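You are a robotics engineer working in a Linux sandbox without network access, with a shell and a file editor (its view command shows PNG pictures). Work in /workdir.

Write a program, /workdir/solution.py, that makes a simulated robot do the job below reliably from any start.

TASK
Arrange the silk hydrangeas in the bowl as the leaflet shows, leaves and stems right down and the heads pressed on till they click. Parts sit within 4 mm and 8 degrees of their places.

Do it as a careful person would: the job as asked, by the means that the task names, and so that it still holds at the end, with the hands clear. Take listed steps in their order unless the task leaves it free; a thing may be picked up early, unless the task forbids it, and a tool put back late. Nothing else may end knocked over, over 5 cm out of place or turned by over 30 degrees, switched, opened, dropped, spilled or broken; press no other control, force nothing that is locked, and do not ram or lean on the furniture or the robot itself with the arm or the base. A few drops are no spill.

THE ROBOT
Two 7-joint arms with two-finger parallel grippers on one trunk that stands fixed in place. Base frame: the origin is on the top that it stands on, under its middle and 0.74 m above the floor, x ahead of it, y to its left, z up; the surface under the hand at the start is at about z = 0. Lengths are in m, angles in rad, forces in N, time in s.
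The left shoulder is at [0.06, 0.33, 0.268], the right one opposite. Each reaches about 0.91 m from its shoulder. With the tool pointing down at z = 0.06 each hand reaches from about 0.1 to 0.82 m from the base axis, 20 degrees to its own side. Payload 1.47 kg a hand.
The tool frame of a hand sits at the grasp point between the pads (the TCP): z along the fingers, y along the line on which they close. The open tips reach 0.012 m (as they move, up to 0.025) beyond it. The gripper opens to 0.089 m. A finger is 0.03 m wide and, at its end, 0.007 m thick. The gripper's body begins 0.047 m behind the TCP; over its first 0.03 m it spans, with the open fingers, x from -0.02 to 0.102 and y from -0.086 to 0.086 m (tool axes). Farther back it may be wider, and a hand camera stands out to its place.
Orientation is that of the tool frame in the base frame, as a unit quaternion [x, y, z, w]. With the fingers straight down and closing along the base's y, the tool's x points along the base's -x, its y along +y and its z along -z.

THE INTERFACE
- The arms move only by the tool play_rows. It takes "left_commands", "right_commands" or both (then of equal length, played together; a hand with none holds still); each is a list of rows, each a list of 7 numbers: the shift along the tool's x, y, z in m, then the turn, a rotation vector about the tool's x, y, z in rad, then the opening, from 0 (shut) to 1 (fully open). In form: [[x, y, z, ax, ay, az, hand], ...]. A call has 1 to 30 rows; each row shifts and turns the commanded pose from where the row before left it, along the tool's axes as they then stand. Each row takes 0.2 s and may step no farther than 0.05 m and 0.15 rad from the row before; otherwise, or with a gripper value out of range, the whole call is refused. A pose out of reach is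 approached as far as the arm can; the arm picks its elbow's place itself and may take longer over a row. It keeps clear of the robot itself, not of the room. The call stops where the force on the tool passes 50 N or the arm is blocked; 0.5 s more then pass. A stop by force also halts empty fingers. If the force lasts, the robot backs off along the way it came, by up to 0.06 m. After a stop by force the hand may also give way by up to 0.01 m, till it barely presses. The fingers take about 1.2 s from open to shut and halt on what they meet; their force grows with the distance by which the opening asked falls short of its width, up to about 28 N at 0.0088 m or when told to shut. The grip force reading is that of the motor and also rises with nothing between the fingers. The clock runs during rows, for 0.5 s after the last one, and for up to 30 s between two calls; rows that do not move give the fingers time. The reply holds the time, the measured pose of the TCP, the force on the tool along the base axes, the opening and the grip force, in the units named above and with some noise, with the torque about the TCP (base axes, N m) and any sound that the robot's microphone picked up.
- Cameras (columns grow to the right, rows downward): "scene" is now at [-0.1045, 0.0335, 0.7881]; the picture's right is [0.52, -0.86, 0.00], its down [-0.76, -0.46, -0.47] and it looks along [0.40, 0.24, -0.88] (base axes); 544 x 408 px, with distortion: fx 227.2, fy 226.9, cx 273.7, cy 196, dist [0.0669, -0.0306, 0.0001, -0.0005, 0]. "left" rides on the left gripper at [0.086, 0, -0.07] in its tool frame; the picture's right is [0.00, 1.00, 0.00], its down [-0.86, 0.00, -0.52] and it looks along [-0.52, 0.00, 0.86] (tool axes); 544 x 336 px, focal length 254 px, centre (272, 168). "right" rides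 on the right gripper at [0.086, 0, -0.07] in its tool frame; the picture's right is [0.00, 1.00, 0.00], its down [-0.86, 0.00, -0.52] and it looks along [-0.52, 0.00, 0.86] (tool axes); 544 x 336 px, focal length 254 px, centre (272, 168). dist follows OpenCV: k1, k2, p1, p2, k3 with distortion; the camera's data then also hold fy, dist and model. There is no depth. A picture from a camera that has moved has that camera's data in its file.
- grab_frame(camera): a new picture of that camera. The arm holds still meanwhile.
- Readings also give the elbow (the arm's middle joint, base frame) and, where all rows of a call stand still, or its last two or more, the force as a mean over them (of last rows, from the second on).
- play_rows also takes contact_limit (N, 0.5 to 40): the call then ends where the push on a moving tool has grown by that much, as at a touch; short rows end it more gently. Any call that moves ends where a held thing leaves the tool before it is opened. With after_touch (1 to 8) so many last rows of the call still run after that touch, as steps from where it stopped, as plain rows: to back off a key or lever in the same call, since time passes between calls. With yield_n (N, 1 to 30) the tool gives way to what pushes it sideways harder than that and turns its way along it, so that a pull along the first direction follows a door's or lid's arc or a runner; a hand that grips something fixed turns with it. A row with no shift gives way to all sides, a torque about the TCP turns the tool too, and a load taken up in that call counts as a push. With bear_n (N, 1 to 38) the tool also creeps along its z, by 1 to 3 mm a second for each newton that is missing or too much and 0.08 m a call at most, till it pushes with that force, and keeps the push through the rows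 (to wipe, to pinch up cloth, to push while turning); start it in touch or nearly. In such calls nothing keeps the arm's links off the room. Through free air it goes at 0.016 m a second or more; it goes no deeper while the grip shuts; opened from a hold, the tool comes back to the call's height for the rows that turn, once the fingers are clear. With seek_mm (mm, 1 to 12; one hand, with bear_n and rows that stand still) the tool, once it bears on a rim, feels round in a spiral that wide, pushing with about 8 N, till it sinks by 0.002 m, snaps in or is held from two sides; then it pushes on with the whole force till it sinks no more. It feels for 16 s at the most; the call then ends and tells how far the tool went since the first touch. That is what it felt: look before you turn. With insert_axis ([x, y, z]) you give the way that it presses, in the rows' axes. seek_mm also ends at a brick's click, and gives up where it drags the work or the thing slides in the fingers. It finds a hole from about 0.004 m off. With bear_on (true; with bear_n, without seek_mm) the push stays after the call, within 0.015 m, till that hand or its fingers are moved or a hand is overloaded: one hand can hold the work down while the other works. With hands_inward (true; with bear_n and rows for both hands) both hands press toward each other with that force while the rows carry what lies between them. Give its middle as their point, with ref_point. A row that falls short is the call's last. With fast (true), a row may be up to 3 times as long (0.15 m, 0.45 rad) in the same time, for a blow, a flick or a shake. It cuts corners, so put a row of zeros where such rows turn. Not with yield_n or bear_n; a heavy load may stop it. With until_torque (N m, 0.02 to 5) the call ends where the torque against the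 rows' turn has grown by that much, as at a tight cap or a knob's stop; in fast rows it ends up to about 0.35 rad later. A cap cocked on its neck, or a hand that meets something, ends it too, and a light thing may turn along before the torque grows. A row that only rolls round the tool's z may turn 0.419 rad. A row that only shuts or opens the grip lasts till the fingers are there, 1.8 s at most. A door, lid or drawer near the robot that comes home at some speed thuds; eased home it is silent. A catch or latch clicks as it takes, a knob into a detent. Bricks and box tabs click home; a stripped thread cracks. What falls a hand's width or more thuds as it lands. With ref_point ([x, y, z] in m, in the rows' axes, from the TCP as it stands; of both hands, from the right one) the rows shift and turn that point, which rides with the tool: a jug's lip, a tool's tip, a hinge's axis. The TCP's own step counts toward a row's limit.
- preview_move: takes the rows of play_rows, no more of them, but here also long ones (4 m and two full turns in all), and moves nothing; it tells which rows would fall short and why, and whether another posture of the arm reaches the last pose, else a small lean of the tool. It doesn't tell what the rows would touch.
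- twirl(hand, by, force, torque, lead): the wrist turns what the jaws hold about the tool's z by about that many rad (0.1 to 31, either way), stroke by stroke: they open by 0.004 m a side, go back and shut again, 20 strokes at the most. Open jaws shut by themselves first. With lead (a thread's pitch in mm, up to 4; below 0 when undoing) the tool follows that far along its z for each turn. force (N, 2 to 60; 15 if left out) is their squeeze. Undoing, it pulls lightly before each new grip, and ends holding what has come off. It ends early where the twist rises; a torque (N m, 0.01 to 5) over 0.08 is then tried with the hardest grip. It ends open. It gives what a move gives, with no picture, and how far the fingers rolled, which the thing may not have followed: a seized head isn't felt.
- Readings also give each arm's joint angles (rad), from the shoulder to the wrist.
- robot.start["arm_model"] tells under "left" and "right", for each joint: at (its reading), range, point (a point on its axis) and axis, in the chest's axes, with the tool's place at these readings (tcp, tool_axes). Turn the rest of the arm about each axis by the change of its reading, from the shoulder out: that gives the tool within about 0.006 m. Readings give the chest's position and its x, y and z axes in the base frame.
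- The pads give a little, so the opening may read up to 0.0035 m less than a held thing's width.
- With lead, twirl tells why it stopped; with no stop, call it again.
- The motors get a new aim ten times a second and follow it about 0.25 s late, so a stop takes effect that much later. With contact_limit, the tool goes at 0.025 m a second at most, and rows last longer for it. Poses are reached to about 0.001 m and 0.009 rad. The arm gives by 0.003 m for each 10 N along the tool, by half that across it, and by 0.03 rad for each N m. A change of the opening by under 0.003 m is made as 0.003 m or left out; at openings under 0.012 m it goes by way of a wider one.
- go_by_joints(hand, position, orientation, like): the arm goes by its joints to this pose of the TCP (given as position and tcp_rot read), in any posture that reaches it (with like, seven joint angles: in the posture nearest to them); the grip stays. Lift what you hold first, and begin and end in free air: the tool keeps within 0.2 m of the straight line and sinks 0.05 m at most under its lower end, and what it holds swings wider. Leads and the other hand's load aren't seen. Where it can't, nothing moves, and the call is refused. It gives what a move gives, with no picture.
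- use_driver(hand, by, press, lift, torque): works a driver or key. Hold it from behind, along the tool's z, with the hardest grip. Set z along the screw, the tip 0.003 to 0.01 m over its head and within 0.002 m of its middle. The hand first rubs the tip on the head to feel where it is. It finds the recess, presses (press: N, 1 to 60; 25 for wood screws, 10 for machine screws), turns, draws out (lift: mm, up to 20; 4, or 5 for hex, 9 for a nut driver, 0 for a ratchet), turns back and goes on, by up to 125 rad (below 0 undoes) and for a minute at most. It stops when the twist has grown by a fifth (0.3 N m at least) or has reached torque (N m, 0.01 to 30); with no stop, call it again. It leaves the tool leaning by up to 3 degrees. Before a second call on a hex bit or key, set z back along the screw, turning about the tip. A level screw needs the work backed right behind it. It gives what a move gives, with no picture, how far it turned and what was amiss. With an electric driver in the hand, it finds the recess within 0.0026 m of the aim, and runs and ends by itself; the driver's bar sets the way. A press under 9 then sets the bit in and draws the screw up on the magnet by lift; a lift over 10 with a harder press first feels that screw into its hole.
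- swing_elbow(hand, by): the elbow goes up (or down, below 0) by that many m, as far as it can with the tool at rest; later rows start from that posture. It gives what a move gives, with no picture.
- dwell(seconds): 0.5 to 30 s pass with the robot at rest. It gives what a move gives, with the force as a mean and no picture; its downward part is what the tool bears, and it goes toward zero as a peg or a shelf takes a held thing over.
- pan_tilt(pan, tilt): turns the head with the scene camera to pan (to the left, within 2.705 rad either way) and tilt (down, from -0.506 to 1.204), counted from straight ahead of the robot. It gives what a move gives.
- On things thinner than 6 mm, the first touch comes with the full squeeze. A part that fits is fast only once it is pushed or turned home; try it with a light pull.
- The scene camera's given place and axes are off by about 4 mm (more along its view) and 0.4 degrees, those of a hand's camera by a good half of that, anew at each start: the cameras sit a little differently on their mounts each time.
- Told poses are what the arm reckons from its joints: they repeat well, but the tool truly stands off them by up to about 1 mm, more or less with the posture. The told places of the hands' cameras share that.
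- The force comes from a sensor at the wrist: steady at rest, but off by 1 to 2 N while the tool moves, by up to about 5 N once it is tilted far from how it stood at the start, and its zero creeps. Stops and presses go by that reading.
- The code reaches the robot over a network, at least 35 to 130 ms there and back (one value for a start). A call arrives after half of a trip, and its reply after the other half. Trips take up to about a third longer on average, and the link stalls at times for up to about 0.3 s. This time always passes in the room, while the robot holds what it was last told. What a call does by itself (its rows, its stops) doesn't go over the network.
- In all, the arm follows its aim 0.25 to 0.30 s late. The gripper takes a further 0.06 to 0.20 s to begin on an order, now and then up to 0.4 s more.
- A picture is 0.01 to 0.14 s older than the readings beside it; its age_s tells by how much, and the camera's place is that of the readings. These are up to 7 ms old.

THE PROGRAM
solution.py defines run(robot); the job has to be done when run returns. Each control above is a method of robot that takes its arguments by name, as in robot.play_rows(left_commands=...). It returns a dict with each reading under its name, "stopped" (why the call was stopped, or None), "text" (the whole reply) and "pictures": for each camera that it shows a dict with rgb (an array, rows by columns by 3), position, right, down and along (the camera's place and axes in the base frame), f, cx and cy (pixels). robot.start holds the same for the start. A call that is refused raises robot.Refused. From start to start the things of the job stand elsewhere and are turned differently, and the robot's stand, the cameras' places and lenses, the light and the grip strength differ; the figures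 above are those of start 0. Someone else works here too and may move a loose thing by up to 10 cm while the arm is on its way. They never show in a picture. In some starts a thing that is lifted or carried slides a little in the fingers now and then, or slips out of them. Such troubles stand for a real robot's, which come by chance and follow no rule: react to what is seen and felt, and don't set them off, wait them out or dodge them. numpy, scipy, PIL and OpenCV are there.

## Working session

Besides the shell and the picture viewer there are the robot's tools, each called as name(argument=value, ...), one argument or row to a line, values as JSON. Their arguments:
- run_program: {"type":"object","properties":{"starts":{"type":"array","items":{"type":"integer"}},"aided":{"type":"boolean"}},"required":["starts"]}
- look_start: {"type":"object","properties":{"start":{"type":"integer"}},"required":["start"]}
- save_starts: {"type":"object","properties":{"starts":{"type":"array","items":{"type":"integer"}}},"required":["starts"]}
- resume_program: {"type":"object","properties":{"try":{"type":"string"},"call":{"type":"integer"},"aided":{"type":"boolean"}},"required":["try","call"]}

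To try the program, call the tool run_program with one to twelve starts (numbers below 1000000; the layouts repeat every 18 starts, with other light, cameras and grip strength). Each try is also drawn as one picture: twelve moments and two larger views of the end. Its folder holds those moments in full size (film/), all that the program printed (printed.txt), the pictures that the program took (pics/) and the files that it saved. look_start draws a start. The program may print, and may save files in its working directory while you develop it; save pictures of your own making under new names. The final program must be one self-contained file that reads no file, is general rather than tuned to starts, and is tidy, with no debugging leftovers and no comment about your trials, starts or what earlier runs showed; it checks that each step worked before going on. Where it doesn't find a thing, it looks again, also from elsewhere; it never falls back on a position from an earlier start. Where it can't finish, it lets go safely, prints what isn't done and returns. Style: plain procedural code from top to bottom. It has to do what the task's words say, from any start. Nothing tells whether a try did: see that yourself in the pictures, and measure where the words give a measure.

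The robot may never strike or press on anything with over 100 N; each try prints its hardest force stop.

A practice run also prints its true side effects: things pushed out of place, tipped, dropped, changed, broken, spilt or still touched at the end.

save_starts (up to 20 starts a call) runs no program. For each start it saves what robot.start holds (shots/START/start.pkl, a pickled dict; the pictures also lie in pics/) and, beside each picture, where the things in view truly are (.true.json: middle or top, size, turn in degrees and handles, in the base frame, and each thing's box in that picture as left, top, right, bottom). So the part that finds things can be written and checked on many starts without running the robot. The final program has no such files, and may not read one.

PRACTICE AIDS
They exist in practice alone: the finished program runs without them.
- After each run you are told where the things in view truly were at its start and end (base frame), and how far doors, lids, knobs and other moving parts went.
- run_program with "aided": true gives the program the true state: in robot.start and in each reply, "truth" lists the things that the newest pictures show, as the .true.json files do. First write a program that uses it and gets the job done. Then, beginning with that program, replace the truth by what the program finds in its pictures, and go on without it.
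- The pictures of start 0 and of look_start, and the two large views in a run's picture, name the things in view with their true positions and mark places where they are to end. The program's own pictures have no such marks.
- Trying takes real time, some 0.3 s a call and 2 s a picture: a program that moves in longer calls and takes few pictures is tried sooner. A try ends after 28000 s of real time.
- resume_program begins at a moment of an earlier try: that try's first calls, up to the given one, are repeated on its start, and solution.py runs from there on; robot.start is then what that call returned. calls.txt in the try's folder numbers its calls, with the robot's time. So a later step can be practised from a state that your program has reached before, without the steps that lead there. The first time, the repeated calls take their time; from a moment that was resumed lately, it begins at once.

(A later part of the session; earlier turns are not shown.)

```bash
cd /workdir; ls; wc -l src/*; cat dev/build.sh; cat src/a_geometry* src/b_shapes*
```

```text
__pycache__
dev
pics
runs
shots
solution.py
src
start0
   79 src/a_geometry.py
  120 src/b_shapes.py
  193 src/c_vision.py
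  152 src/d_search.py
  206 src/e_arms.py
  120 src/f_grasps.py
  174 src/g_table.py
  325 src/h_handling.py
   74 src/i_job.py
 1443 total
#!/bin/bash
cd /workdir; cat src/[a-z]_*.py > solution.py; for f in "$@"; do cat dev/$f.py >> solution.py; done; python3 -m py_compile solution.py && python3 -m pyflakes solution.py 2>/dev/null; wc -l solution.py
from contextlib import suppress
from itertools import product
from types import SimpleNamespace as Record

import cv2
import numpy as np
from scipy.optimize import least_squares
from scipy.spatial import cKDTree
from scipy.spatial.transform import Rotation

MM = 0.001
cv2.setNumThreads(1)


# ---------------------------------------------------------------- poses (4 x 4 matrices)

def frame(position=(0, 0, 0), rotation=np.eye(3)):
    pose = np.eye(4)
    pose[:3, :3], pose[:3, 3] = rotation, position
    return pose


def shift(x=0.0, y=0.0, z=0.0):
    return frame((x, y, z))


def turn(axis, degrees):
    return frame(rotation=Rotation.from_euler(axis, degrees, degrees=True).as_matrix())


def twist(step):
    return frame(step[:3], cv2.Rodrigues(np.array(step[3:], float))[0])


def untwist(pose):
    return np.r_[pose[:3, 3], Rotation.from_matrix(pose[:3, :3]).as_rotvec()]


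def inverse(pose):
    return frame(-pose[:3, :3].T @ pose[:3, 3], pose[:3, :3].T)


def apply(pose, points):
    return np.asarray(points) @ pose[:3, :3].T + pose[:3, 3]


def unit(vectors):
    return vectors / (np.linalg.norm(vectors, axis=-1, keepdims=True) + 1e-12)


def angle_between(a, b):
    return np.degrees(np.arccos(np.clip(unit(np.asarray(a, float)) @ unit(np.asarray(b, float)), -1, 1)))


def gap(a, b):
    """Distance (m) and angle (degrees) between two poses."""
    step = untwist(inverse(a) @ b)
    return np.linalg.norm(step[:3]), np.degrees(np.linalg.norm(step[3:]))


def between(a, b, share):
    return a @ twist(share * untwist(inverse(a) @ b))


def lean(pose, way=(0, 0, 1)):
    """Degrees between the pose's z axis and that way."""
    return angle_between(pose[:3, 2], way)


def heading(vector):
    return np.degrees(np.arctan2(vector[1], vector[0]))


def circle(count, radius=1.0):
    angles = np.arange(count) * 2 * np.pi / count
    return radius * np.c_[np.cos(angles), np.sin(angles)]


DOWN = turn('y', 180)


# ---------------------------------------------------------------- shapes
# A part's frame has its origin at the end that goes in first and z up along its stalk; a leaf's blade points along x.
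# The bowl's origin is the middle of the foam's top. A shape's pieces are (colour, edge samples) pairs, its core is
# a set of points inside it and its halo one of points just outside it.

def skin(rings):
    """Edge samples of a surface lofted through rings of points: each a point and the normals either side."""
    ahead = np.roll(rings, -1, axis=1)
    normals = unit(np.cross(ahead[1:] - rings[:-1], rings[1:] - ahead[:-1]))
    lengthwise = np.stack([(rings[1:] + rings[:-1]) / 2, normals, np.roll(normals, 1, axis=1)], 2)
    crosswise = np.stack([(rings + ahead)[1:-1] / 2, normals[1:], normals[:-1]], 2)
    return np.concatenate([lengthwise.reshape(-1, 3, 3), crosswise.reshape(-1, 3, 3)])


def lathe(profile, section):
    """Skin of a solid whose section is scaled along a profile of (scale, height in mm) pairs."""
    profile = np.array(profile, float)
    steps = [np.linspace(a, b, int(abs(b[1] - a[1]) / 3) + 1, endpoint=False) for a, b in zip(profile, profile[1:])]
    return skin(np.array([np.c_[scale * section, np.full(len(section), z)]
                          for scale, z in np.vstack(steps + [profile[-1]])]) * MM)


def rectangle(half_x, half_y):
    side = np.array([(1, -1), (1, -0.5), (1, 0), (1, 0.5), (1, 1), (0, 1)])
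    return np.vstack([side, -side]) * (half_x, half_y)


def moved(pose, edges):
    return np.concatenate([apply(pose, edges[:, :1]), edges[:, 1:] @ pose[:3, :3].T], 1)


def ring(count, radius, z):
    return np.c_[circle(count, radius), np.full(count, z)] * MM


def blade_points(along, across):
    """Points of the blade; along runs 0..1 from base to tip, across -1..1 from edge to edge."""
    half_width = 27.3 * np.sin(np.pi * along ** 0.78) ** 0.93
    height = 40.5 + 8 * along - 22.4 * along ** 2 + 0.12 * abs(across) * half_width
    return np.stack(np.broadcast_arrays(13.6 + 77.7 * along, across * half_width, height), -1) * MM


def leaf_shape():
    rings = blade_points(np.linspace(0, 0.999, 27)[:, None], np.array([-1.0, 0, 1, 0]))
    rings[:, :, 2] += np.array([0, -0.2, 0, 0.2]) * MM
    peg = lathe([(0, 0), (1, 0), (1, 41.5), (0, 41.5)], rectangle(1.6, 5.15))
    stalk = moved(shift(z=40.3 * MM) @ turn('y', 90), lathe([(1, 3), (1, 14)], rectangle(1.15, 1.8)))
    blade = blade_points(np.linspace(0.1, 0.9, 7)[:, None], np.array([-0.8, 0, 0.8])).reshape(-1, 3)
    core = np.array([(0, 0, z) for z in range(4, 44, 4)] + [(6, 0, 40), (12, 0, 40)]) * MM
    halo = np.array([(-8, 0, 36), (0, 0, 50), (6, 11, 41), (6, -11, 41), (46, 35, 43), (46, -35, 43), (100, 0, 22)]) * MM
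    return Record(name='leaf', kind='leaf', pieces=[('green', np.vstack([skin(rings), peg, stalk]))],
                  core=np.vstack([blade, core]), halo=halo, middle=np.array([40, 0, 36]) * MM)


def stem_shape(name, length):
    profile = [(0, 0), (2.5, 0), (3.4, 2), (3.4, length - 15), (6, length - 15), (6, length - 12),
               (2.6, length - 12), (2.6, length - 1), (0, length)]
    core = np.vstack([ring(1, 0, z) for z in range(length - 3, 2, -4)] + [ring(4, 4.5, length - 13.5)])
    halo = np.vstack([ring(1, 0, length + 6), ring(1, 0, length + 12), ring(1, 0, -8), ring(4, 10, length - 30)])
    return Record(name=name, kind='stem', pieces=[('green', lathe(profile, circle(10)))],
                  core=core, halo=halo, middle=np.array([0, 0, length - 25]) * MM, length=length * MM)


def head_shape(colour):
    latitudes = np.radians(np.arange(-60, 91, 10))
    ball = lathe([(0, 5.5)] + list(zip(27.8 * np.cos(latitudes), 26.7 + 24.5 * np.sin(latitudes))), circle(24))
    socket = lathe([(0, 0)] + [(5.3, z) for z in range(5)], circle(20))
    core = np.vstack([ring(8, 22, 25), ring(6, 14, 41), ring(6, 14, 11), ring(1, 0, 25)])
    halo = np.vstack([ring(8, 33, 25), ring(6, 27, 46), ring(1, 0, 65)])
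    return Record(name=colour + ' head', kind='head', pieces=[(colour, ball), ('green', socket)],
                  core=core, halo=halo, middle=np.array([0, 0, 25]) * MM)


def hole_edges(place, section):
    return moved(place, lathe([(0, -0.05), (1, 0), (0, 0.05)], section)) * np.array([1, -1, -1])[:, None]


def finger_edges(opening):
    """The straight edges of both pads, in the tool's axes."""
    tip = tip_reach(opening) / MM
    pad = lathe([(0, tip - 26), (1, tip - 26), (1, tip), (0, tip)], rectangle(15, 3.5))
    x, z = pad[:, 0, 0] / MM, pad[:, 0, 2] / MM - tip
    pad = pad[(z > np.where(x < 14, -22, -12)) & (np.hypot(abs(x) - 15, z) > 3)]
    return np.vstack([moved(shift(y=side * (opening / 2 + 3.5 * MM)), pad) for side in (-1, 1)])


def tip_reach(opening):
    """How far the fingertips reach beyond the TCP."""
    return np.interp(opening / MM, (0, 11, 27, 53, 89), (24, 24.8, 24.9, 22, 12)) * MM


def hand_boxes(opening):
    """Boxes (low and high corner, tool axes) that cover a hand; the first eight are its fingers."""
    inner, tip = opening / 2 / MM, tip_reach(opening) / MM
    finger = np.array([[(-15, inner, tip - 37), (15, inner + 7, tip)],
                       [(-13, inner, tip - 42), (13, inner + 13, tip - 9)],
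                       [(-14, inner + 4, -47), (14, inner + 26, tip - 40)],
                       [(-8, inner + 13, -85), (8, min(inner + 51, 86), tip - 53)]])
    rest = [[(-28, -52, -150), (32, 52, -47)], [(-56, -17, -120), (40, 17, -80)], [(72, -15, -97), (110, 15, -63)],
            [(35, -6, -125), (80, 6, -85)], [(-45, -45, -270), (45, 45, -120)]]
    return np.concatenate([finger, np.sort(finger * (1, -1, 1), 1), rest]) * MM


def corners(box):
    return np.array(np.meshgrid(*box.T)).reshape(3, -1).T


LEAF = leaf_shape()
LONG_STEM, SHORT_STEM = stem_shape('long stem', 105), stem_shape('short stem', 69)
WHITE_HEAD, BLUE_HEAD, PINK_HEAD = head_shape('white'), head_shape('blue'), head_shape('pink')

FULL_OPENING = 88.8 * MM
FOAM_RADIUS = 82 * MM
SLOTS = [turn('z', angle) @ shift(x=71.7 * MM) for angle in range(30, 360, 60)]
HOLES = [np.eye(4)] + [turn('z', angle) @ shift(x=60 * MM) for angle in range(0, 360, 60)]
FOAM_EDGES = lathe([(0, -0.05), (1, 0), (0, 0.05)], circle(72, FOAM_RADIUS / MM))
HOLE_EDGES = np.vstack([hole_edges(place, rectangle(3.8, 7.3)) for place in SLOTS]
                       + [hole_edges(place, circle(10, 5)) for place in HOLES])
```

```bash
cd /workdir; cat src/c_vision* src/d_search*
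```

```text
# ---------------------------------------------------------------- vision
# A view is a hand camera's picture with the pose of its tool, the hands that may hide things in it, and its lens:
# what has been learnt of that camera (its mount, its arm's offset and its colour cast).

RAGGEDNESS = 1.6 * MM  # of a head's petals; its outline is matched in steps of this size instead of pixels
FOAM_CHROMA = np.array([-0.11, -0.52])
MOUNT = frame((0.0858, 0, -0.07)) @ turn('y', -31.12) @ turn('z', 90)


def camera(view):
    return view.lens.offset @ view.tool @ view.lens.mount


def project(view, points):
    local = apply(inverse(camera(view)), points)
    return view.f * local[..., :2] / np.maximum(local[..., 2:], 0.005) + view.centre


def colours_at(view, pixels):
    """The picture's colours at these pixel positions; nan outside it."""
    grid = pixels.astype(np.float32).reshape(-1, pixels.shape[-2], 2)
    colours = cv2.remap(view.rgb, grid, None, cv2.INTER_LINEAR).astype(np.float32)
    colours[(abs(grid - view.centre) > view.centre - 1.5).any(-1)] = np.nan
    return colours.reshape(pixels.shape[:-1] + (3,))


def chroma(view, colours):
    """Log ratios red/green and blue/green."""
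    return np.log((colours[..., ::2] + 4) / (colours[..., 1:2] + 4)) - view.lens.cast.astype(np.float32)


def likeness(view, colour, colours):
    """How much these colours are the named one: about 1 on the part and 0 beside it."""
    red, blue = np.moveaxis(chroma(view, colours), -1, 0)
    if colour == 'green':
        return np.interp(-1.5 * red - 0.85 * blue, (-0.1, 0.63, 0.85, 1.3), (-0.1, 0.63, 1.1, 1.45)).astype(np.float32)
    if colour == 'dark':
        return np.clip(1.5 - colours[..., 1] / 70, 0, 1)
    if colour == 'blue':
        return np.clip((blue - red) / 0.55, 0, 1)
    if colour == 'pink':
        return np.clip((red + 0.7 * blue) / 0.65, 0, 1)
    return np.clip(1.5 - np.hypot(red - 0.02, 0.6 * (blue + 0.1)) / 0.1, 0, 1) * np.clip(colours[..., 1] / 50 - 1, 0, 1)


def colour_map(view, colour):
    return likeness(view, colour, cv2.GaussianBlur(view.rgb.astype(np.float32), (0, 0), 0.6))


def hidden(view, points):
    """Which of these points lie behind a hand."""
    behind = np.zeros(len(points), bool)
    for pose, boxes in view.hands:
        eye, ends = apply(inverse(pose), camera(view)[:3, 3]), apply(inverse(pose), points)
        crossings = (boxes - eye) / (ends - eye + 1e-9)[:, None, None]
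        enter, leave = crossings.min(2).max(-1), crossings.max(2).min(-1)
        behind |= ((enter < leave) & (enter > 0) & (enter < 1)).any(1)
    return behind


def find_edges(view, colour, edges, pose, reach):
    """Match an outline to steps of that colour up to reach pixels away.

    Returns the outline's points in view, their outward directions and places in the picture, and which had a match."""
    eye = apply(inverse(pose), camera(view)[:3, 3])
    facing = np.einsum('nkj,nj->nk', edges[:, 1:], edges[:, 0] - eye)
    outline = np.flatnonzero(facing[:, 0] * facing[:, 1] < 0)
    if colour != 'dark':
        outline = outline[~hidden(view, apply(pose, edges[outline, 0]))]
    points, normals = edges[outline, 0], np.einsum('nk,nkj->nj', abs(facing[outline, ::-1]), edges[outline, 1:])
    outward = unit((normals @ pose[:3, :3].T @ camera(view)[:3, :3])[:, :2])
    pixels = project(view, apply(pose, points))
    if not len(points):
        return points, outward, pixels, np.zeros(0, bool)
    grain = 1 if colour in ('green', 'dark') else max(1, RAGGEDNESS * view.f / np.linalg.norm(eye))
    offsets = np.arange(-2 * reach - 6, 2 * reach + 7) / 2
    lines = pixels[:, None] + grain * offsets[:, None] * outward[:, None]
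    along = grain * outward[:, None, ::-1] * (0.7, -0.7)
    colours = (colours_at(view, lines + along) + colours_at(view, lines - along)) / 2
    windows = np.lib.stride_tricks.sliding_window_view(likeness(view, colour, colours), 13, axis=1)
    inside, outside = windows[..., 2:5].mean(-1), windows[..., 8:11].mean(-1)
    strength = np.nan_to_num((inside - outside) * (inside > 0.35))
    rows, best = np.arange(len(points)), np.argmax(strength * (1 - 0.4 * abs(offsets[6:-6]) / reach), 1)
    colours = np.nan_to_num(colours[rows[:, None], best[:, None] + np.arange(1, 12)])
    inner, outer = colours[:, :2].mean(1), colours[:, -2:].mean(1)
    contrast = inner - outer
    share = np.einsum('nkc,nc->nk', colours[:, 2:-2] - outer[:, None], contrast) / ((contrast ** 2).sum(1)[:, None] + 1)
    offset = offsets[best + 6] + (np.clip(share, 0, 1).sum(1) - 3.5) / 2
    found = (strength[rows, best] > 0.18) & (np.linalg.norm(contrast, axis=1) > 10)
    seen = np.isfinite(windows[:, 2 * reach, 6])
    return points[seen], outward[seen] / grain, (pixels + grain * offset[:, None] * outward)[seen], found[seen]


def misses(view, pose, points, outward, pixels):
    return ((project(view, apply(pose, points)) - pixels) * outward).sum(1)


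def fit(pieces, pose, views, slack, about=None, reaches=(6, 4, 2, 2)):
    """Refine a pose until the pieces' outline lies on the edges in the views.

    slack is how far the pose may plausibly be off (mm, degrees), in its own axes or in those of the frame about.
    Returns the pose and its support: the share of the outline that has an edge under it."""
    prior = pose if about is None else about
    inside, pose, support = inverse(prior) @ pose, prior, 0.0
    pieces = [(colour, moved(inside, edges)) for colour, edges in pieces]
    firmness = np.diag(1 / np.r_[np.multiply(slack[:3], MM), np.radians(slack[3:])] ** 2)
    for reach in reaches:
        slopes, errors, outline = [], [], 0
        for view, (colour, edges) in product(views, pieces):
            points, outward, pixels, found = find_edges(view, colour, edges, pose, reach)
            outline += len(points)
            points, outward, pixels = points[found], outward[found], pixels[found]
            to_camera = inverse(camera(view)) @ pose
            local = apply(to_camera, points)
            pull = np.c_[outward, -(outward * local[:, :2]).sum(1) / local[:, 2]] * view.f / local[:, 2:]
            pull = pull @ to_camera[:3, :3]
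            slopes.append(np.c_[pull, np.cross(points, pull)])
            errors.append(misses(view, pose, points, outward, pixels))
        slopes, errors, step = np.vstack(slopes), np.concatenate(errors), np.zeros(6)
        for _ in range(5):
            weights = 0.5 / (1 + ((errors + slopes @ step) / (0.35 * reach)) ** 2) ** 2
            step = -np.linalg.solve(slopes.T * weights @ slopes + firmness,
                                    slopes.T @ (weights * errors) + firmness @ untwist(inverse(prior) @ pose))
        pose = pose @ twist(step)
        support = np.sum(abs(errors + slopes @ step) < 1.2) / (outline + 8)
    return pose @ inside, support


def level_slice(view, image, corner, step, size):
    """The image laid on a level plane, as a grid indexed [x, y] that starts at corner."""
    local = inverse(camera(view))
    lens = np.array([[view.f, 0, view.centre[0]], [0, view.f, view.centre[1]], [0, 0, 1]])
    warp = lens @ np.c_[local[:3, 1] * step, local[:3, 0] * step, apply(local, corner)]
    return cv2.warpPerspective(image, warp, size[::-1], flags=cv2.INTER_LINEAR | cv2.WARP_INVERSE_MAP, borderValue=np.nan)


def find_foam(views):
    """The most foam-like green disc on the table, and how well it matches."""
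    step, corner = 4 * MM, np.array([0.0, -0.6, 0.0])
    disc = (np.hypot(*np.mgrid[-26:27, -26:27]) * step < FOAM_RADIUS).astype(np.float32)
    maps = [colour_map(view, 'green') for view in views]
    grain = (np.indices((200, 360)).sum(0) % 2 * 0.1).astype(np.float32)  # keeps blank areas from matching
    best = (0.0, None)
    for corner[2] in np.arange(0.04, 0.13, 0.004):
        slices = np.array([level_slice(view, image, corner, step, (200, 360)) for view, image in zip(views, maps)])
        mean = np.nansum(slices, 0) / np.maximum(np.isfinite(slices).sum(0), 1).astype(np.float32)
        _, match, _, (column, row) = cv2.minMaxLoc(cv2.matchTemplate(mean + grain, disc, cv2.TM_CCOEFF_NORMED))
        if match > best[0]:
            best = (match, frame(corner + np.array([row + 26, column + 26, 0]) * step))
    return best[1], best[0]


def balance_colours(view, bowl):
    """Take the camera's colour cast from the foam."""
    pixels = project(view, apply(bowl, np.vstack([ring(60, radius, 0) for radius in (20, 30, 40)])))
    view.lens.cast = view.lens.cast + np.nanmedian(chroma(view, colours_at(view, pixels)), 0) - FOAM_CHROMA


def turn_to_holes(views, bowl):
    """Turn the bowl's pose, by 30 degrees at most, until its holes lie on the dark spots."""
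    holes = np.vstack([apply(place, ring(4, 1.5, 0)) for place in SLOTS + HOLES[1:]])
    poses = [bowl @ turn('z', angle) for angle in range(-30, 30)]
    points = np.array([apply(pose, holes) for pose in poses])
    return poses[np.argmin(np.nansum([colours_at(view, project(view, points))[..., 1] for view in views], (0, 2)))]


def calibrate(views, bowl):
    """Fit the bowl's pose and the cameras' mounts together, to the holes and to each hand's own open fingers.

    The arm of the last view is taken as true. Returns the bowl's pose and the support of the fit."""
    lenses = list({id(view.lens): view.lens for view in views}.values())
    usual = np.tile([2 * MM] * 3 + [0.004] * 3 + [0.6 * MM] * 3, len(lenses))
    usual[-3:] /= 100
    sightings = list(product(views, [('green', HOLE_EDGES), ('dark', finger_edges(FULL_OPENING))]))

    def unpack(x):
        for lens, error in zip(lenses, x[4:].reshape(-1, 9)):
            lens.mount, lens.offset = MOUNT @ twist(error[:6]), frame(error[6:])
        bowl = frame(x[:3]) @ turn('z', np.degrees(x[3]))
        return [bowl if colour == 'green' else view.lens.offset @ view.tool for view, (colour, _) in sightings]

    def residuals(x):
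        errors = np.concatenate([misses(view, pose, *match) for (view, _), pose, match in zip(sightings, unpack(x), matches)])
        return np.r_[errors / (1 + (3 * errors / reach) ** 2) ** 0.35 * 0.5, x[4:] / usual]

    x = np.r_[bowl[:3, 3], np.radians(heading(bowl[:3, 0])), np.zeros(len(usual))]
    for reach in (10, 6, 3, 2):
        found = [find_edges(view, *piece, pose, reach) for (view, piece), pose in zip(sightings, unpack(x))]
        matches = [[column[match[3]] for column in match[:3]] for match in found]
        x = least_squares(residuals, x, x_scale=MM, max_nfev=12).x
    return unpack(x)[0], np.sum(abs(residuals(x)) < 0.4) / (1 + sum(len(match[0]) for match in found))


SURVEY_RADIUS = 0.22
SAFE_HEIGHT = 0.2  # nothing within reach of the work stands higher


def surface(part):
    return apply(part.pose, np.vstack([part.shape.core] + [edges[::2, 0] for _, edges in part.shape.pieces]))


def silhouette(view, points):
    """A mask of the picture that covers these points."""
    mask = np.zeros(view.rgb.shape[:2], np.uint8)
    if apply(inverse(camera(view)), points)[:, 2].min() > 0.005:
        hull = cv2.convexHull(project(view, points).round().astype(np.int32))
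        cv2.polylines(cv2.fillConvexPoly(mask, hull, 1), [hull], True, 1, 4)
    return mask > 0


def masked_map(view, colour, bowl):
    """Where the picture has that colour, leaving out the paler foam; nan where a hand is in the way."""
    shares = colour_map(view, colour)
    if colour == 'green':
        foam = silhouette(view, apply(bowl, ring(24, FOAM_RADIUS / MM, 0)))
        shares[foam] = 2 * (shares[foam] - 0.55)
    shares = np.clip((shares - 0.3) / 0.3, 0, 1)
    for pose, boxes in view.hands:
        for box in boxes:
            shares[silhouette(view, apply(pose, corners(box)))] = np.nan
    return shares


def explain(views, maps, part):
    """Take the pixels of a known part out of the maps; anything may lie behind it."""
    for view, shares in zip(views, maps):
        shares[silhouette(view, surface(part)) & (shares > 0.2)] = np.nan


def at_leaflet(bowl, points):
    """Which of these points lie in the space left to the leaflet, which leans on the wall behind the bowl."""
    x, y, z = np.transpose(points - bowl[:3, 3])
    return (x > 0.26 + 0.7 * z) & (abs(y - 0.06) < 0.24)


def carve(views, maps, bowl, centre):
    """A grid of voxels round centre, each with the share of the views whose maps are set there, if a part can be there."""
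    corner, step, size = np.r_[np.subtract(centre[:2], SURVEY_RADIUS), 0.0], 2.5 * MM, (176, 176)
    layers = []
    for z in np.arange(0, SAFE_HEIGHT, step):
        slices = np.array([level_slice(view, shares, corner + (0, 0, z), step, size) for view, shares in zip(views, maps)])
        layers.append((np.nansum(slices, 0) / np.maximum(np.isfinite(slices).sum(0), 2.5)).astype(np.float32))
    share = np.stack(layers, -1)
    cells = np.argwhere(share > 0.3)
    points = corner + cells * step
    in_foam = (np.linalg.norm(points - bowl[:3, 3], axis=1) < 0.9 * FOAM_RADIUS) & (points[:, 2] < bowl[2, 3] - 2 * MM)
    share[tuple(cells[in_foam | at_leaflet(bowl, points)].T)] = 0
    return Record(share=share, corner=corner, step=step)


def filled(volume, points):
    cells = np.rint((points - volume.corner) / volume.step).astype(np.int32)
    inside = np.clip(cells, 0, np.array(volume.share.shape) - 1)
    return volume.share[inside[..., 0], inside[..., 1], inside[..., 2]] * (cells == inside).all(-1)


def empty_round(volume, part):
    cells = np.argwhere(volume.share > 0.3)
    taken = cKDTree(surface(part)).query(volume.corner + cells * volume.step, distance_upper_bound=7 * MM)[0] < 1
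    volume.share[tuple(cells[taken].T)] = 0


def best_poses(volume, shape, random):
    """Poses that put the shape's core in filled voxels and its halo in empty ones: many guesses, the best polished."""
    seeds = volume.corner + np.argwhere(volume.share > 0.6) * volume.step
    if not len(seeds):
        return []
    points = np.vstack([shape.core, shape.halo]) - shape.middle
    weights = np.r_[np.full(len(shape.core), 1 / len(shape.core)), np.full(len(shape.halo), -0.5 / len(shape.halo))]
    freedom = 0 if shape.kind == 'head' else 1

    def score(rotations, places):
        on_its_pin = (rotations[..., 2, 2] < -0.7) & (shape.kind == 'stem')
        return filled(volume, points @ rotations.swapaxes(-1, -2) + places[..., None, :]) @ weights - on_its_pin

    upright = Rotation.from_rotvec(random.normal(0, 0.1, (4000, 3))) * Rotation.from_euler('z', random.uniform(0, 7, (4000, 1)))
    turns = np.vstack([upright.as_rotvec(), Rotation.from_quat(random.normal(size=(6000, 4))).as_rotvec()])
    rotations, places = Rotation.from_rotvec(freedom * turns).as_matrix(), random.choice(seeds, len(turns))
    scores = score(rotations, places)
    for count, spread in zip((250, 200, 150, 100, 80, 60, 50, 40), np.geomspace(1, 0.15, 8)):
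        keep = np.argsort(-scores)[:count]
        nudges = random.normal(0, spread, (count, 24, 6)) * (np.arange(24) > 0)[:, None]
        turns = Rotation.from_rotvec(0.2 * freedom * nudges[..., 3:].reshape(-1, 3)).as_matrix()
        rotations, places = turns.reshape(count, 24, 3, 3) @ rotations[keep, None], places[keep, None] + 5 * MM * nudges[..., :3]
        scores = score(rotations, places)
        best = (np.arange(count), np.argmax(scores, 1))
        rotations, places, scores = rotations[best], places[best], scores[best]
    poses, ends = [], np.array([(0, 0, 0), shape.middle])
    for index in np.argsort(-scores):
        pose = frame(places[index], rotations[index]) @ frame(-shape.middle)
        if scores[index] > 0.4 and all(abs(apply(pose, ends) - apply(other, ends)).max() > 8 * MM for other in poses):
            poses.append(pose)
    return poses[:4]


def turn_to_socket(pose, views):
    """A head's pose, turned about its middle if the views show its green socket well away from where it should be."""
    middle, ways = apply(pose, WHITE_HEAD.middle), unit(np.random.default_rng(0).normal(size=(1200, 3)))
    points, votes = middle - 23 * MM * ways, np.zeros(len(ways))
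    for view in views:
        in_sight = (ways @ unit(camera(view)[:3, 3] - middle) < 0.15) & ~hidden(view, points)
        votes += in_sight * np.nan_to_num(likeness(view, 'green', colours_at(view, project(view, points))) - 0.55)
    scores = np.array([votes[close].mean() for close in cKDTree(ways).query_ball_point(ways, 0.2)])
    way = ways[np.argmax(scores)]
    if scores.max() < 0.2 or scores[ways @ pose[:3, 2] > 0.97].max() > 0.6 * scores.max():
        return pose
    swing = unit(np.cross(pose[:3, 2], way)) * np.radians(lean(pose, way))
    return twist(np.r_[middle, swing]) @ frame(-middle) @ pose


def refit(shape, pose, views, distance, angle):
    """Fit a part that lies free; a head goes by its ball, which has no turn to show."""
    angle = 0.1 if shape.kind == 'head' else angle
    return fit(shape.pieces[:1], pose, views, [distance] * 3 + [angle] * 3, pose @ frame(shape.middle))


def find_parts(views, shape, count, known, bowl, centre):
    """Up to count parts of this shape that the views agree on, besides the known ones."""
    if count < 1:
        return []
    maps = [masked_map(view, shape.pieces[0][0], bowl) for view in views]
    for part in known:
        explain(views, maps, part)
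    random, found, rejected, volume = np.random.default_rng(0), [], [], carve(views, maps, bowl, centre)
    while len(found) < count and len(rejected) < 8:
        poses = best_poses(volume, shape, random)
        if not poses:
            break
        pose, support = max((refit(shape, pose, views, 10, 15) for pose in poses), key=lambda result: result[1])
        part = Record(shape=shape, pose=pose, views=views, support=support)
        on_foam = np.linalg.norm(apply(pose, shape.middle) - bowl[:3, 3]) < FOAM_RADIUS
        if support > (0.38 if on_foam else 0.45) and filled(volume, apply(pose, shape.core)).mean() > 0.4:
            if shape.kind == 'head':
                part.pose = refit(shape, turn_to_socket(pose, views), views, 3, 0)[0]
            found.append(part)
            explain(views, maps, part)
            volume = carve(views, maps, bowl, centre)
            for ghost in rejected:
                empty_round(volume, ghost)
        else:
            rejected.append(Record(shape=shape, pose=poses[0]))
            empty_round(volume, rejected[-1])
    return found
```

```bash
cd /workdir; cat src/e_arms* src/f_grasps*
```

```text
# ---------------------------------------------------------------- arms

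OTHER = {'left': 'right', 'right': 'left'}
SIDE = {'left': 1, 'right': -1}
WRIST, WRIST_LIMIT = (0, 0, -0.26), 0.665  # the wrist in the tool's axes, and how far toward the wall it may go

rig = Record()  # the robot, its last reply, and for each hand its commanded pose, opening, lens and load


class Trouble(Exception):
    """A step did not work out, and may be tried again."""


class Blocked(Trouble):
    """A hand could not get to where it was sent."""


class GiveUp(Exception):
    """The job cannot be finished."""


def connect(robot):
    rig.robot, rig.reply, rig.model = robot, robot.start, robot.start['arm_model']
    rig.aim = {hand: tool(hand) for hand in OTHER}
    rig.opening = {hand: FULL_OPENING for hand in OTHER}
    rig.lens = {hand: Record(mount=MOUNT, offset=np.eye(4), cast=np.zeros(2)) for hand in OTHER}
    rig.load = {hand: None for hand in OTHER}


def tool(hand):
    return frame(rig.reply[hand + '_position'], Rotation.from_quat(rig.reply[hand + '_tcp_rot']).as_matrix())


def width(hand):
    return rig.reply[hand + '_opening']


def arm_pose(hand, angles):
    """The tool's pose at these joint angles, and its Jacobian."""
    model, pose, axes, points = rig.model[hand], frame(rig.reply['chest position']), [], []
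    for axis, point, angle in zip(np.array(model['axis']), np.array(model['point']), angles - model['at']):
        axes.append(pose[:3, :3] @ axis)
        points.append(apply(pose, point))
        rotation = cv2.Rodrigues(axis * angle)[0]
        pose = pose @ frame(point - rotation @ point, rotation)
    pose = pose @ frame(model['tcp'], np.transpose(model['tool_axes']))
    return pose, np.c_[np.cross(axes, pose[:3, 3] - points), axes].T


def solve_arm(hand, target):
    """Easy joint angles that put the tool at target, or None. The wrist rolls freely at first, then keeps to its range."""
    if apply(target, WRIST)[0] > WRIST_LIMIT:
        return None
    model = rig.model[hand]
    low, high = np.transpose(model['range']) + np.outer((1, -1), [0.02] * 6 + [0.12])
    angles = np.array([model['axis'][0][2] * np.radians(heading(target[:3, 3] - model['point'][0])), -0.4, 0, 2.4, 0, 1.1, 0])
    pose, jacobian = arm_pose(hand, angles)
    angles[6] = jacobian[3:, 6] @ pose[:3, 2] * np.radians(heading(pose[:3, :3].T @ target[:3, 0]))
    for count in range(24):
        pose, jacobian = arm_pose(hand, angles)
        error = np.r_[target[:3, 3] - pose[:3, 3], untwist(target @ inverse(pose))[3:]]
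        limited = (np.arange(7) < 6) | (count > 13)
        for _ in range(2):
            step = -angles * (0, 0, 0.3, 0, 0.1, 0, 0)
            step += jacobian.T @ np.linalg.solve(jacobian @ jacobian.T + 1e-4 * np.eye(6), error - jacobian @ step)
            jacobian = jacobian * ~(limited & ((angles >= high) & (step > 0) | (angles <= low) & (step < 0)))
        angles = angles + step / max(1, 2 * abs(step).max())
        angles = np.where(limited, np.clip(angles, low, high), (angles + np.pi) % (2 * np.pi) - np.pi)
    fits = np.linalg.norm(error[:3]) < 3 * MM and np.linalg.norm(error[3:]) < 0.02
    return angles if fits and angles[3] > 0.5 and abs(angles[1] * angles[2]) < 0.7 else None


def near(a, b, distance, angle):
    return all(np.less(gap(a, b), (distance, angle)))


def take_reply(reply):
    """Keep a move's reply, and notice if a part has slipped out of the fingers."""
    rig.reply = reply
    for hand, part in rig.load.items():
        told = f'({hand} hand): the held thing left' in reply['text']
        if part and (told or width(hand) < part.grasp.width - 5 * MM):
            rig.aim = {each: tool(each) for each in OTHER}
            lose(hand)


def lose(hand):
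    part, rig.load[hand] = rig.load[hand], None
    table.lost_at.append(tool(hand)[:3, 3])
    raise Trouble(f'the {part.shape.name} slipped out of the {hand} hand')


def play(hand, poses, step=0.048, **limits):
    """Move the tool through these poses along straight lines. Returns whether it got to the last one."""
    path = [rig.aim[hand]]
    for pose in poses:
        start, count = path[-1], int(np.ceil(max(np.divide(gap(path[-1], pose), (step, 8.3))) - 0.02))
        path += [between(start, pose, (index + 1) / count) for index in range(count)]
    rows = [untwist(inverse(a) @ b).tolist() + [rig.opening[hand] / FULL_OPENING] for a, b in zip(path, path[1:])]
    for first in range(0, len(rows), 30):
        take_reply(rig.robot.play_rows(**{hand + '_commands': rows[first:first + 30]}, **limits))
        aim = path[min(first + 30, len(rows))]
        if rig.reply['stopped'] or not near(aim, tool(hand), 3 * MM, 2):
            rig.aim[hand] = tool(hand)
            return False
        rig.aim[hand] = between(aim, tool(hand), 0.4)
    return True


def set_opening(hand, opening):
    """Open or shut the fingers where the hand is, and wait for them."""
    rig.opening[hand] = opening
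    rig.reply = rig.robot.play_rows(**{hand + '_commands': [[0, 0, 0, 0, 0, 0, opening / FULL_OPENING]]})


def open_wide(hand):
    if width(hand) < FULL_OPENING - 3 * MM:
        set_opening(hand, FULL_OPENING)


def headroom(hand, pose):
    """How far the hand and its load are, at this pose, above everything on the table."""
    points = np.vstack([corners(box) for box in hand_boxes(rig.opening[hand])])
    if rig.load[hand]:
        points = np.vstack([points, apply(inverse(rig.load[hand].hold), rig.load[hand].shape.core)])
    return apply(pose, points)[:, 2].min() - SAFE_HEIGHT


def raised(hand, pose):
    return shift(z=max(0, -headroom(hand, pose))) @ pose


def make_way(hand, target, room):
    """Move this hand out sideways if the other one needs the room to work at target."""
    lack = room - SIDE[hand] * (tool(hand)[1, 3] - target[1, 3])
    if lack > 0.02:
        above = raised(hand, rig.aim[hand])
        aside = shift(y=SIDE[hand] * lack) @ above
        if solve_arm(hand, aside) is None or not play(hand, [above, aside]):
            travel(hand, shift(0.35, aside[1, 3], 0.3) @ turn('z', 180) @ DOWN, room=0)


def swing(hand, target, goal):
    """Go by the joints to target, where they stand at goal, high enough to clear everything on the way."""
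    angles = np.array(rig.reply[hand + '_joint angles'])
    start = raised(hand, rig.aim[hand])
    if start[2, 3] - rig.aim[hand][2, 3] > 5 * MM:
        play(hand, [start])
        angles = np.array(rig.reply[hand + '_joint angles'])
    dip = -min(headroom(hand, arm_pose(hand, way)[0]) for way in np.linspace(angles, goal, 9))
    if dip > 0.012:
        play(hand, [shift(z=dip) @ start])
        target = shift(z=dip) @ target
    try:
        take_reply(rig.robot.go_by_joints(hand=hand, position=target[:3, 3].tolist(), like=goal.tolist(),
                                          orientation=Rotation.from_matrix(target[:3, :3]).as_quat().tolist()))
    except rig.robot.Refused:
        return False
    arrived = not rig.reply['stopped'] and near(target, tool(hand), 3 * MM, 2)
    rig.aim[hand] = between(target, tool(hand), 0.4 if arrived else 1)
    return arrived


def travel(hand, target, room=0.22):
    """Go to target over the top of everything, after the other hand has made so much room, or more if need be."""
    above = raised(hand, target)
    goal = solve_arm(hand, above)
    if goal is None:
        raise Blocked(f'the {hand} hand cannot reach that far')
    for attempt in range(4):
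        if room:
            make_way(OTHER[hand], target, room + 0.06 * attempt)
        if attempt == 3:
            play(hand, [raised(hand, rig.aim[hand]), frame((0.38, SIDE[hand] * 0.33, 0.35), rig.aim[hand][:3, :3])])
        start = raised(hand, rig.aim[hand])
        roll = abs(goal[6] - rig.reply[hand + '_joint angles'][6])
        if near(tool(hand), target, 3 * MM, 2):
            return
        if attempt % 2 == 0 and roll < 2 and near(start, above, 1, 45):
            play(hand, [start, above, target])
        elif swing(hand, above, goal):
            play(hand, [target])
        if rig.reply['stopped'] or np.linalg.norm(rig.reply[hand + '_force']) > 12:
            play(hand, [between(tool(hand), start, min(1, 0.03 / (gap(tool(hand), start)[0] + MM)))])
            raise Trouble(f'the {hand} hand met something on its way')
        if near(tool(hand), target, 4 * MM, 2):
            return
    raise Blocked(f'the {hand} hand cannot get there')


def viewpoint(point, distance, bearing, pitch):
    """The tool's pose from which its camera looks at point along that bearing, pitched down by so many degrees."""
    return frame(point) @ turn('z', bearing) @ turn('y', pitch + 90) @ turn('z', 90) @ shift(z=-distance) @ inverse(MOUNT)


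def view_of(picture, hand):
    axes = np.array([picture['right'], picture['down'], picture['along']]).T
    hands = [(rig.lens[each].offset @ tool(each), hand_boxes(width(each))[:8 if each == hand else None]) for each in OTHER]
    return Record(rgb=picture['rgb'], f=picture['f'], centre=np.array([picture['cx'], picture['cy']]), hands=hands,
                  lens=rig.lens[hand], tool=frame(tool(hand)[:3, 3], axes @ MOUNT[:3, :3].T))


def look(hand):
    return view_of(rig.robot.grab_frame(camera=hand)['pictures'][hand], hand)


# ---------------------------------------------------------------- ways to hold a part

EDGEWISE = frame(rotation=[[0, 0, -1], [-1, 0, 0], [0, 1, 0]])  # comes from +x and closes along z
SIDEWAYS = turn('y', -90)  # comes from +x and closes along y
ASIDE = {hand: shift(y=0.12 * side) for hand, side in SIDE.items()}  # where a hand waits to take a part over


def grasp(place, beyond, width, opening, final=False, cost=0, spare=4, aside=0):
    """A pinch at place (part frame, tool axes), so far aside on the pads, with the fingertips going beyond it; in mm.

    hold is the tool's pose in the part's frame; a final grasp is one with which the part can be put in.
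    It still holds if the fingers stop short by what it has to spare."""
    pinch = shift(aside * MM, 0, tip_reach(width * MM) - beyond * MM)
    return Record(hold=place @ inverse(pinch), pinch=pinch, width=width * MM, opening=opening * MM,
                  final=final, cost=cost, spare=spare * MM)


def clearance(pose, opening, points):
    """The least distance from a hand to these points; below zero if one lies inside it."""
    boxes, local = hand_boxes(opening), apply(inverse(pose), points)
    local = local[np.hypot(local[:, 0], local[:, 1]) < 0.14, None]
    outside = np.maximum(boxes[:, 0] - local, local - boxes[:, 1])
    return np.min(np.linalg.norm(np.maximum(outside, 0), axis=-1) + np.minimum(outside.max(-1), 0), initial=0.05)


def feasible(shape, grasps):
    """Those of the grasps in which the hand meets the part only where it pinches it."""
    points = surface(Record(shape=shape, pose=np.eye(4)))
    return [each for each in grasps if all(clearance(each.hold, gape, points) > 0 for gape in (each.width + 2 * MM, each.opening))]


def leaf_grasps():
    grasps = [grasp(shift(-4 * MM, 0, 34 * MM) @ turn('y', pivot) @ DOWN, 6, 11, 27, True, abs(pivot) / 20)
              for pivot in (0, -10, 10, -20)]
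    for along, bearings in ((0.42, (90, -90, 65, -65)), (0.62, (70, -70, 40, -40)), (0.7, (0,))):
        middle = frame(blade_points(along, 0.4) * (1, 0, 1)) @ turn('y', 33 * along - 6)
        grasps += [grasp(middle @ turn('z', bearing) @ shift(x=12 * MM * along / 0.42 if bearing else 0) @ EDGEWISE @ turn('z', roll),
                         8 + 20 * (along - 0.42), 2, 22, cost=along - 0.42, spare=14 if along < 0.5 else 10)
                   for bearing in bearings for roll in (0, 180)]
    return grasps + feasible(LEAF, [
        grasp(shift(z=z * MM) @ turn('z', roll) @ turn('y', pitch), 7 - abs(pitch) / 30, 4 if roll % 180 else 11, 26,
              cost=0.5 + abs(pitch) / 60)
        for z, pitches in ((8, (0, 35, -35, 70, -70)), (24, (100, -100, 135, -135))) for pitch in pitches for roll in range(0, 360, 90)])


def stem_grasps(stem):
    length = stem.length / MM
    grasps = [grasp(shift(z=(length - 13.5) * MM) @ turn('z', spin) @ DOWN, 15.5, 12, 27, True) for spin in range(0, 360, 30)]
    grasps += [grasp(shift(z=z * MM) @ turn('z', spin) @ SIDEWAYS @ turn('z', roll), 2.5, width, 26, cost=spin % 180 / 200)
               for z, width in ((13, 7), (length - 12, 12)) for spin in range(0, 360, 45) for roll in (0, 180)]
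    grasps += [grasp(shift(z=10 * MM) @ turn('z', roll), 10, 7, 26) for roll in range(0, 360, 90)]
    return grasps + feasible(stem, [
        grasp(shift(z=z * MM) @ SIDEWAYS @ turn('z', roll) @ turn('y', pitch), 2.5, width, width + 10, cost=1, aside=aside)
        for z, width in [(z, 7) for z in np.arange(5, length - 20, 10)] + [(length - 13.5, 12)] for roll in (0, 180)
        for pitch, aside in ((0, -9), (0, 9), (25, -11), (-25, 11), (50, -11), (-50, 11))])


def head_grasps():
    centre = shift(z=25 * MM)
    grasps = [grasp(centre @ turn('z', spin) @ DOWN, 5, 52, 66, True) for spin in range(0, 360, 15)]
    return grasps + [grasp(centre @ turn('z', spin) @ turn('y', tilt) @ DOWN @ turn('z', roll), 5, 52, 70)
                     for spin in range(0, 360, 45) for tilt in (90, 135) for roll in range(0, 360, 90)]


GRASPS = {LEAF.name: leaf_grasps()}
GRASPS.update({stem.name: stem_grasps(stem) for stem in (LONG_STEM, SHORT_STEM)})
GRASPS.update({head.name: head_grasps() for head in (WHITE_HEAD, BLUE_HEAD, PINK_HEAD)})


def grasps_for(part):
    """The grasps for a loose part. A head can also be taken from above however it lies, but not by its socket."""
    if part.shape.kind != 'head':
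        return GRASPS[part.shape.name]
    middle = inverse(part.pose) @ frame(apply(part.pose, part.shape.middle))
    places = [middle @ DOWN @ turn('z', roll) @ turn('x', sideways) @ turn('y', pitch) for roll in range(0, 360, 15)
              for sideways, pitch in ((0, 0), (0, 25), (0, -25), (0, 50), (0, -50), (25, 0), (-25, 0))]
    return [each for each in GRASPS[part.shape.name] if each.final] + [
        grasp(place, 5, 52, 64) for place in places if abs(place[2, 1]) < 0.7]


def hand_points(pose, opening):
    shares = np.indices((3, 3, 4)).reshape(3, -1).T / (2, 2, 3)
    return apply(pose, np.vstack([low + shares * (high - low) for low, high in hand_boxes(opening)]))


def hands_apart(a, a_opening, b, b_opening):
    return min(clearance(a, a_opening, hand_points(b, b_opening)), clearance(b, b_opening, hand_points(a, a_opening)))


def kept_clear(pose, others, opening):
    """That pose of an open hand, drawn back until it is clear of the other hand at all these poses."""
    while min(hands_apart(pose, FULL_OPENING, other, opening) for other in others) < 20 * MM:
        pose = pose @ shift(z=-10 * MM)
    return pose


def leaves_room(shape, grasp):
    """Whether the other hand can take a final grasp beside this one."""
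    return any(hands_apart(grasp.hold, grasp.opening, other.hold, other.opening) > 8 * MM
               for other in GRASPS[shape.name] if other.final)


def meeting_place(holds, taker):
    """A pose for a part, in the air, at which both hands can reach their holds on it; None if there is none."""
    left, right = holds['left'][:3, 2], holds['right'][:3, 2]
    across = unit(right - left)
    up = unit(np.cross(across, np.cross(across, left + right + 0.01 * holds['left'][:3, 0])))
    level = frame(rotation=[np.cross(across, up), across, up]) @ frame(-(holds['left'][:3, 3] + holds['right'][:3, 3]) / 2)
    for swing in (0, 30, -30, 60, -60, 90, -90, 135, -135, 180):
        for yaw in (0, 25, -25):
            pose = shift(0.38, 0, 0.2) @ turn('z', yaw) @ turn('y', swing) @ level
            for hand in OTHER:
                pose = raised(hand, pose @ holds[hand]) @ inverse(holds[hand])
            stops = [(hand, pose @ hold @ shift(z=-back)) for hand, hold in holds.items() for back in (0, 0.08)]
            stops.append((taker, ASIDE[taker] @ pose @ holds[taker]))
            if all(lean(stop) > 75 and solve_arm(hand, stop) is not None for hand, stop in stops):
                return pose
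    return None
```

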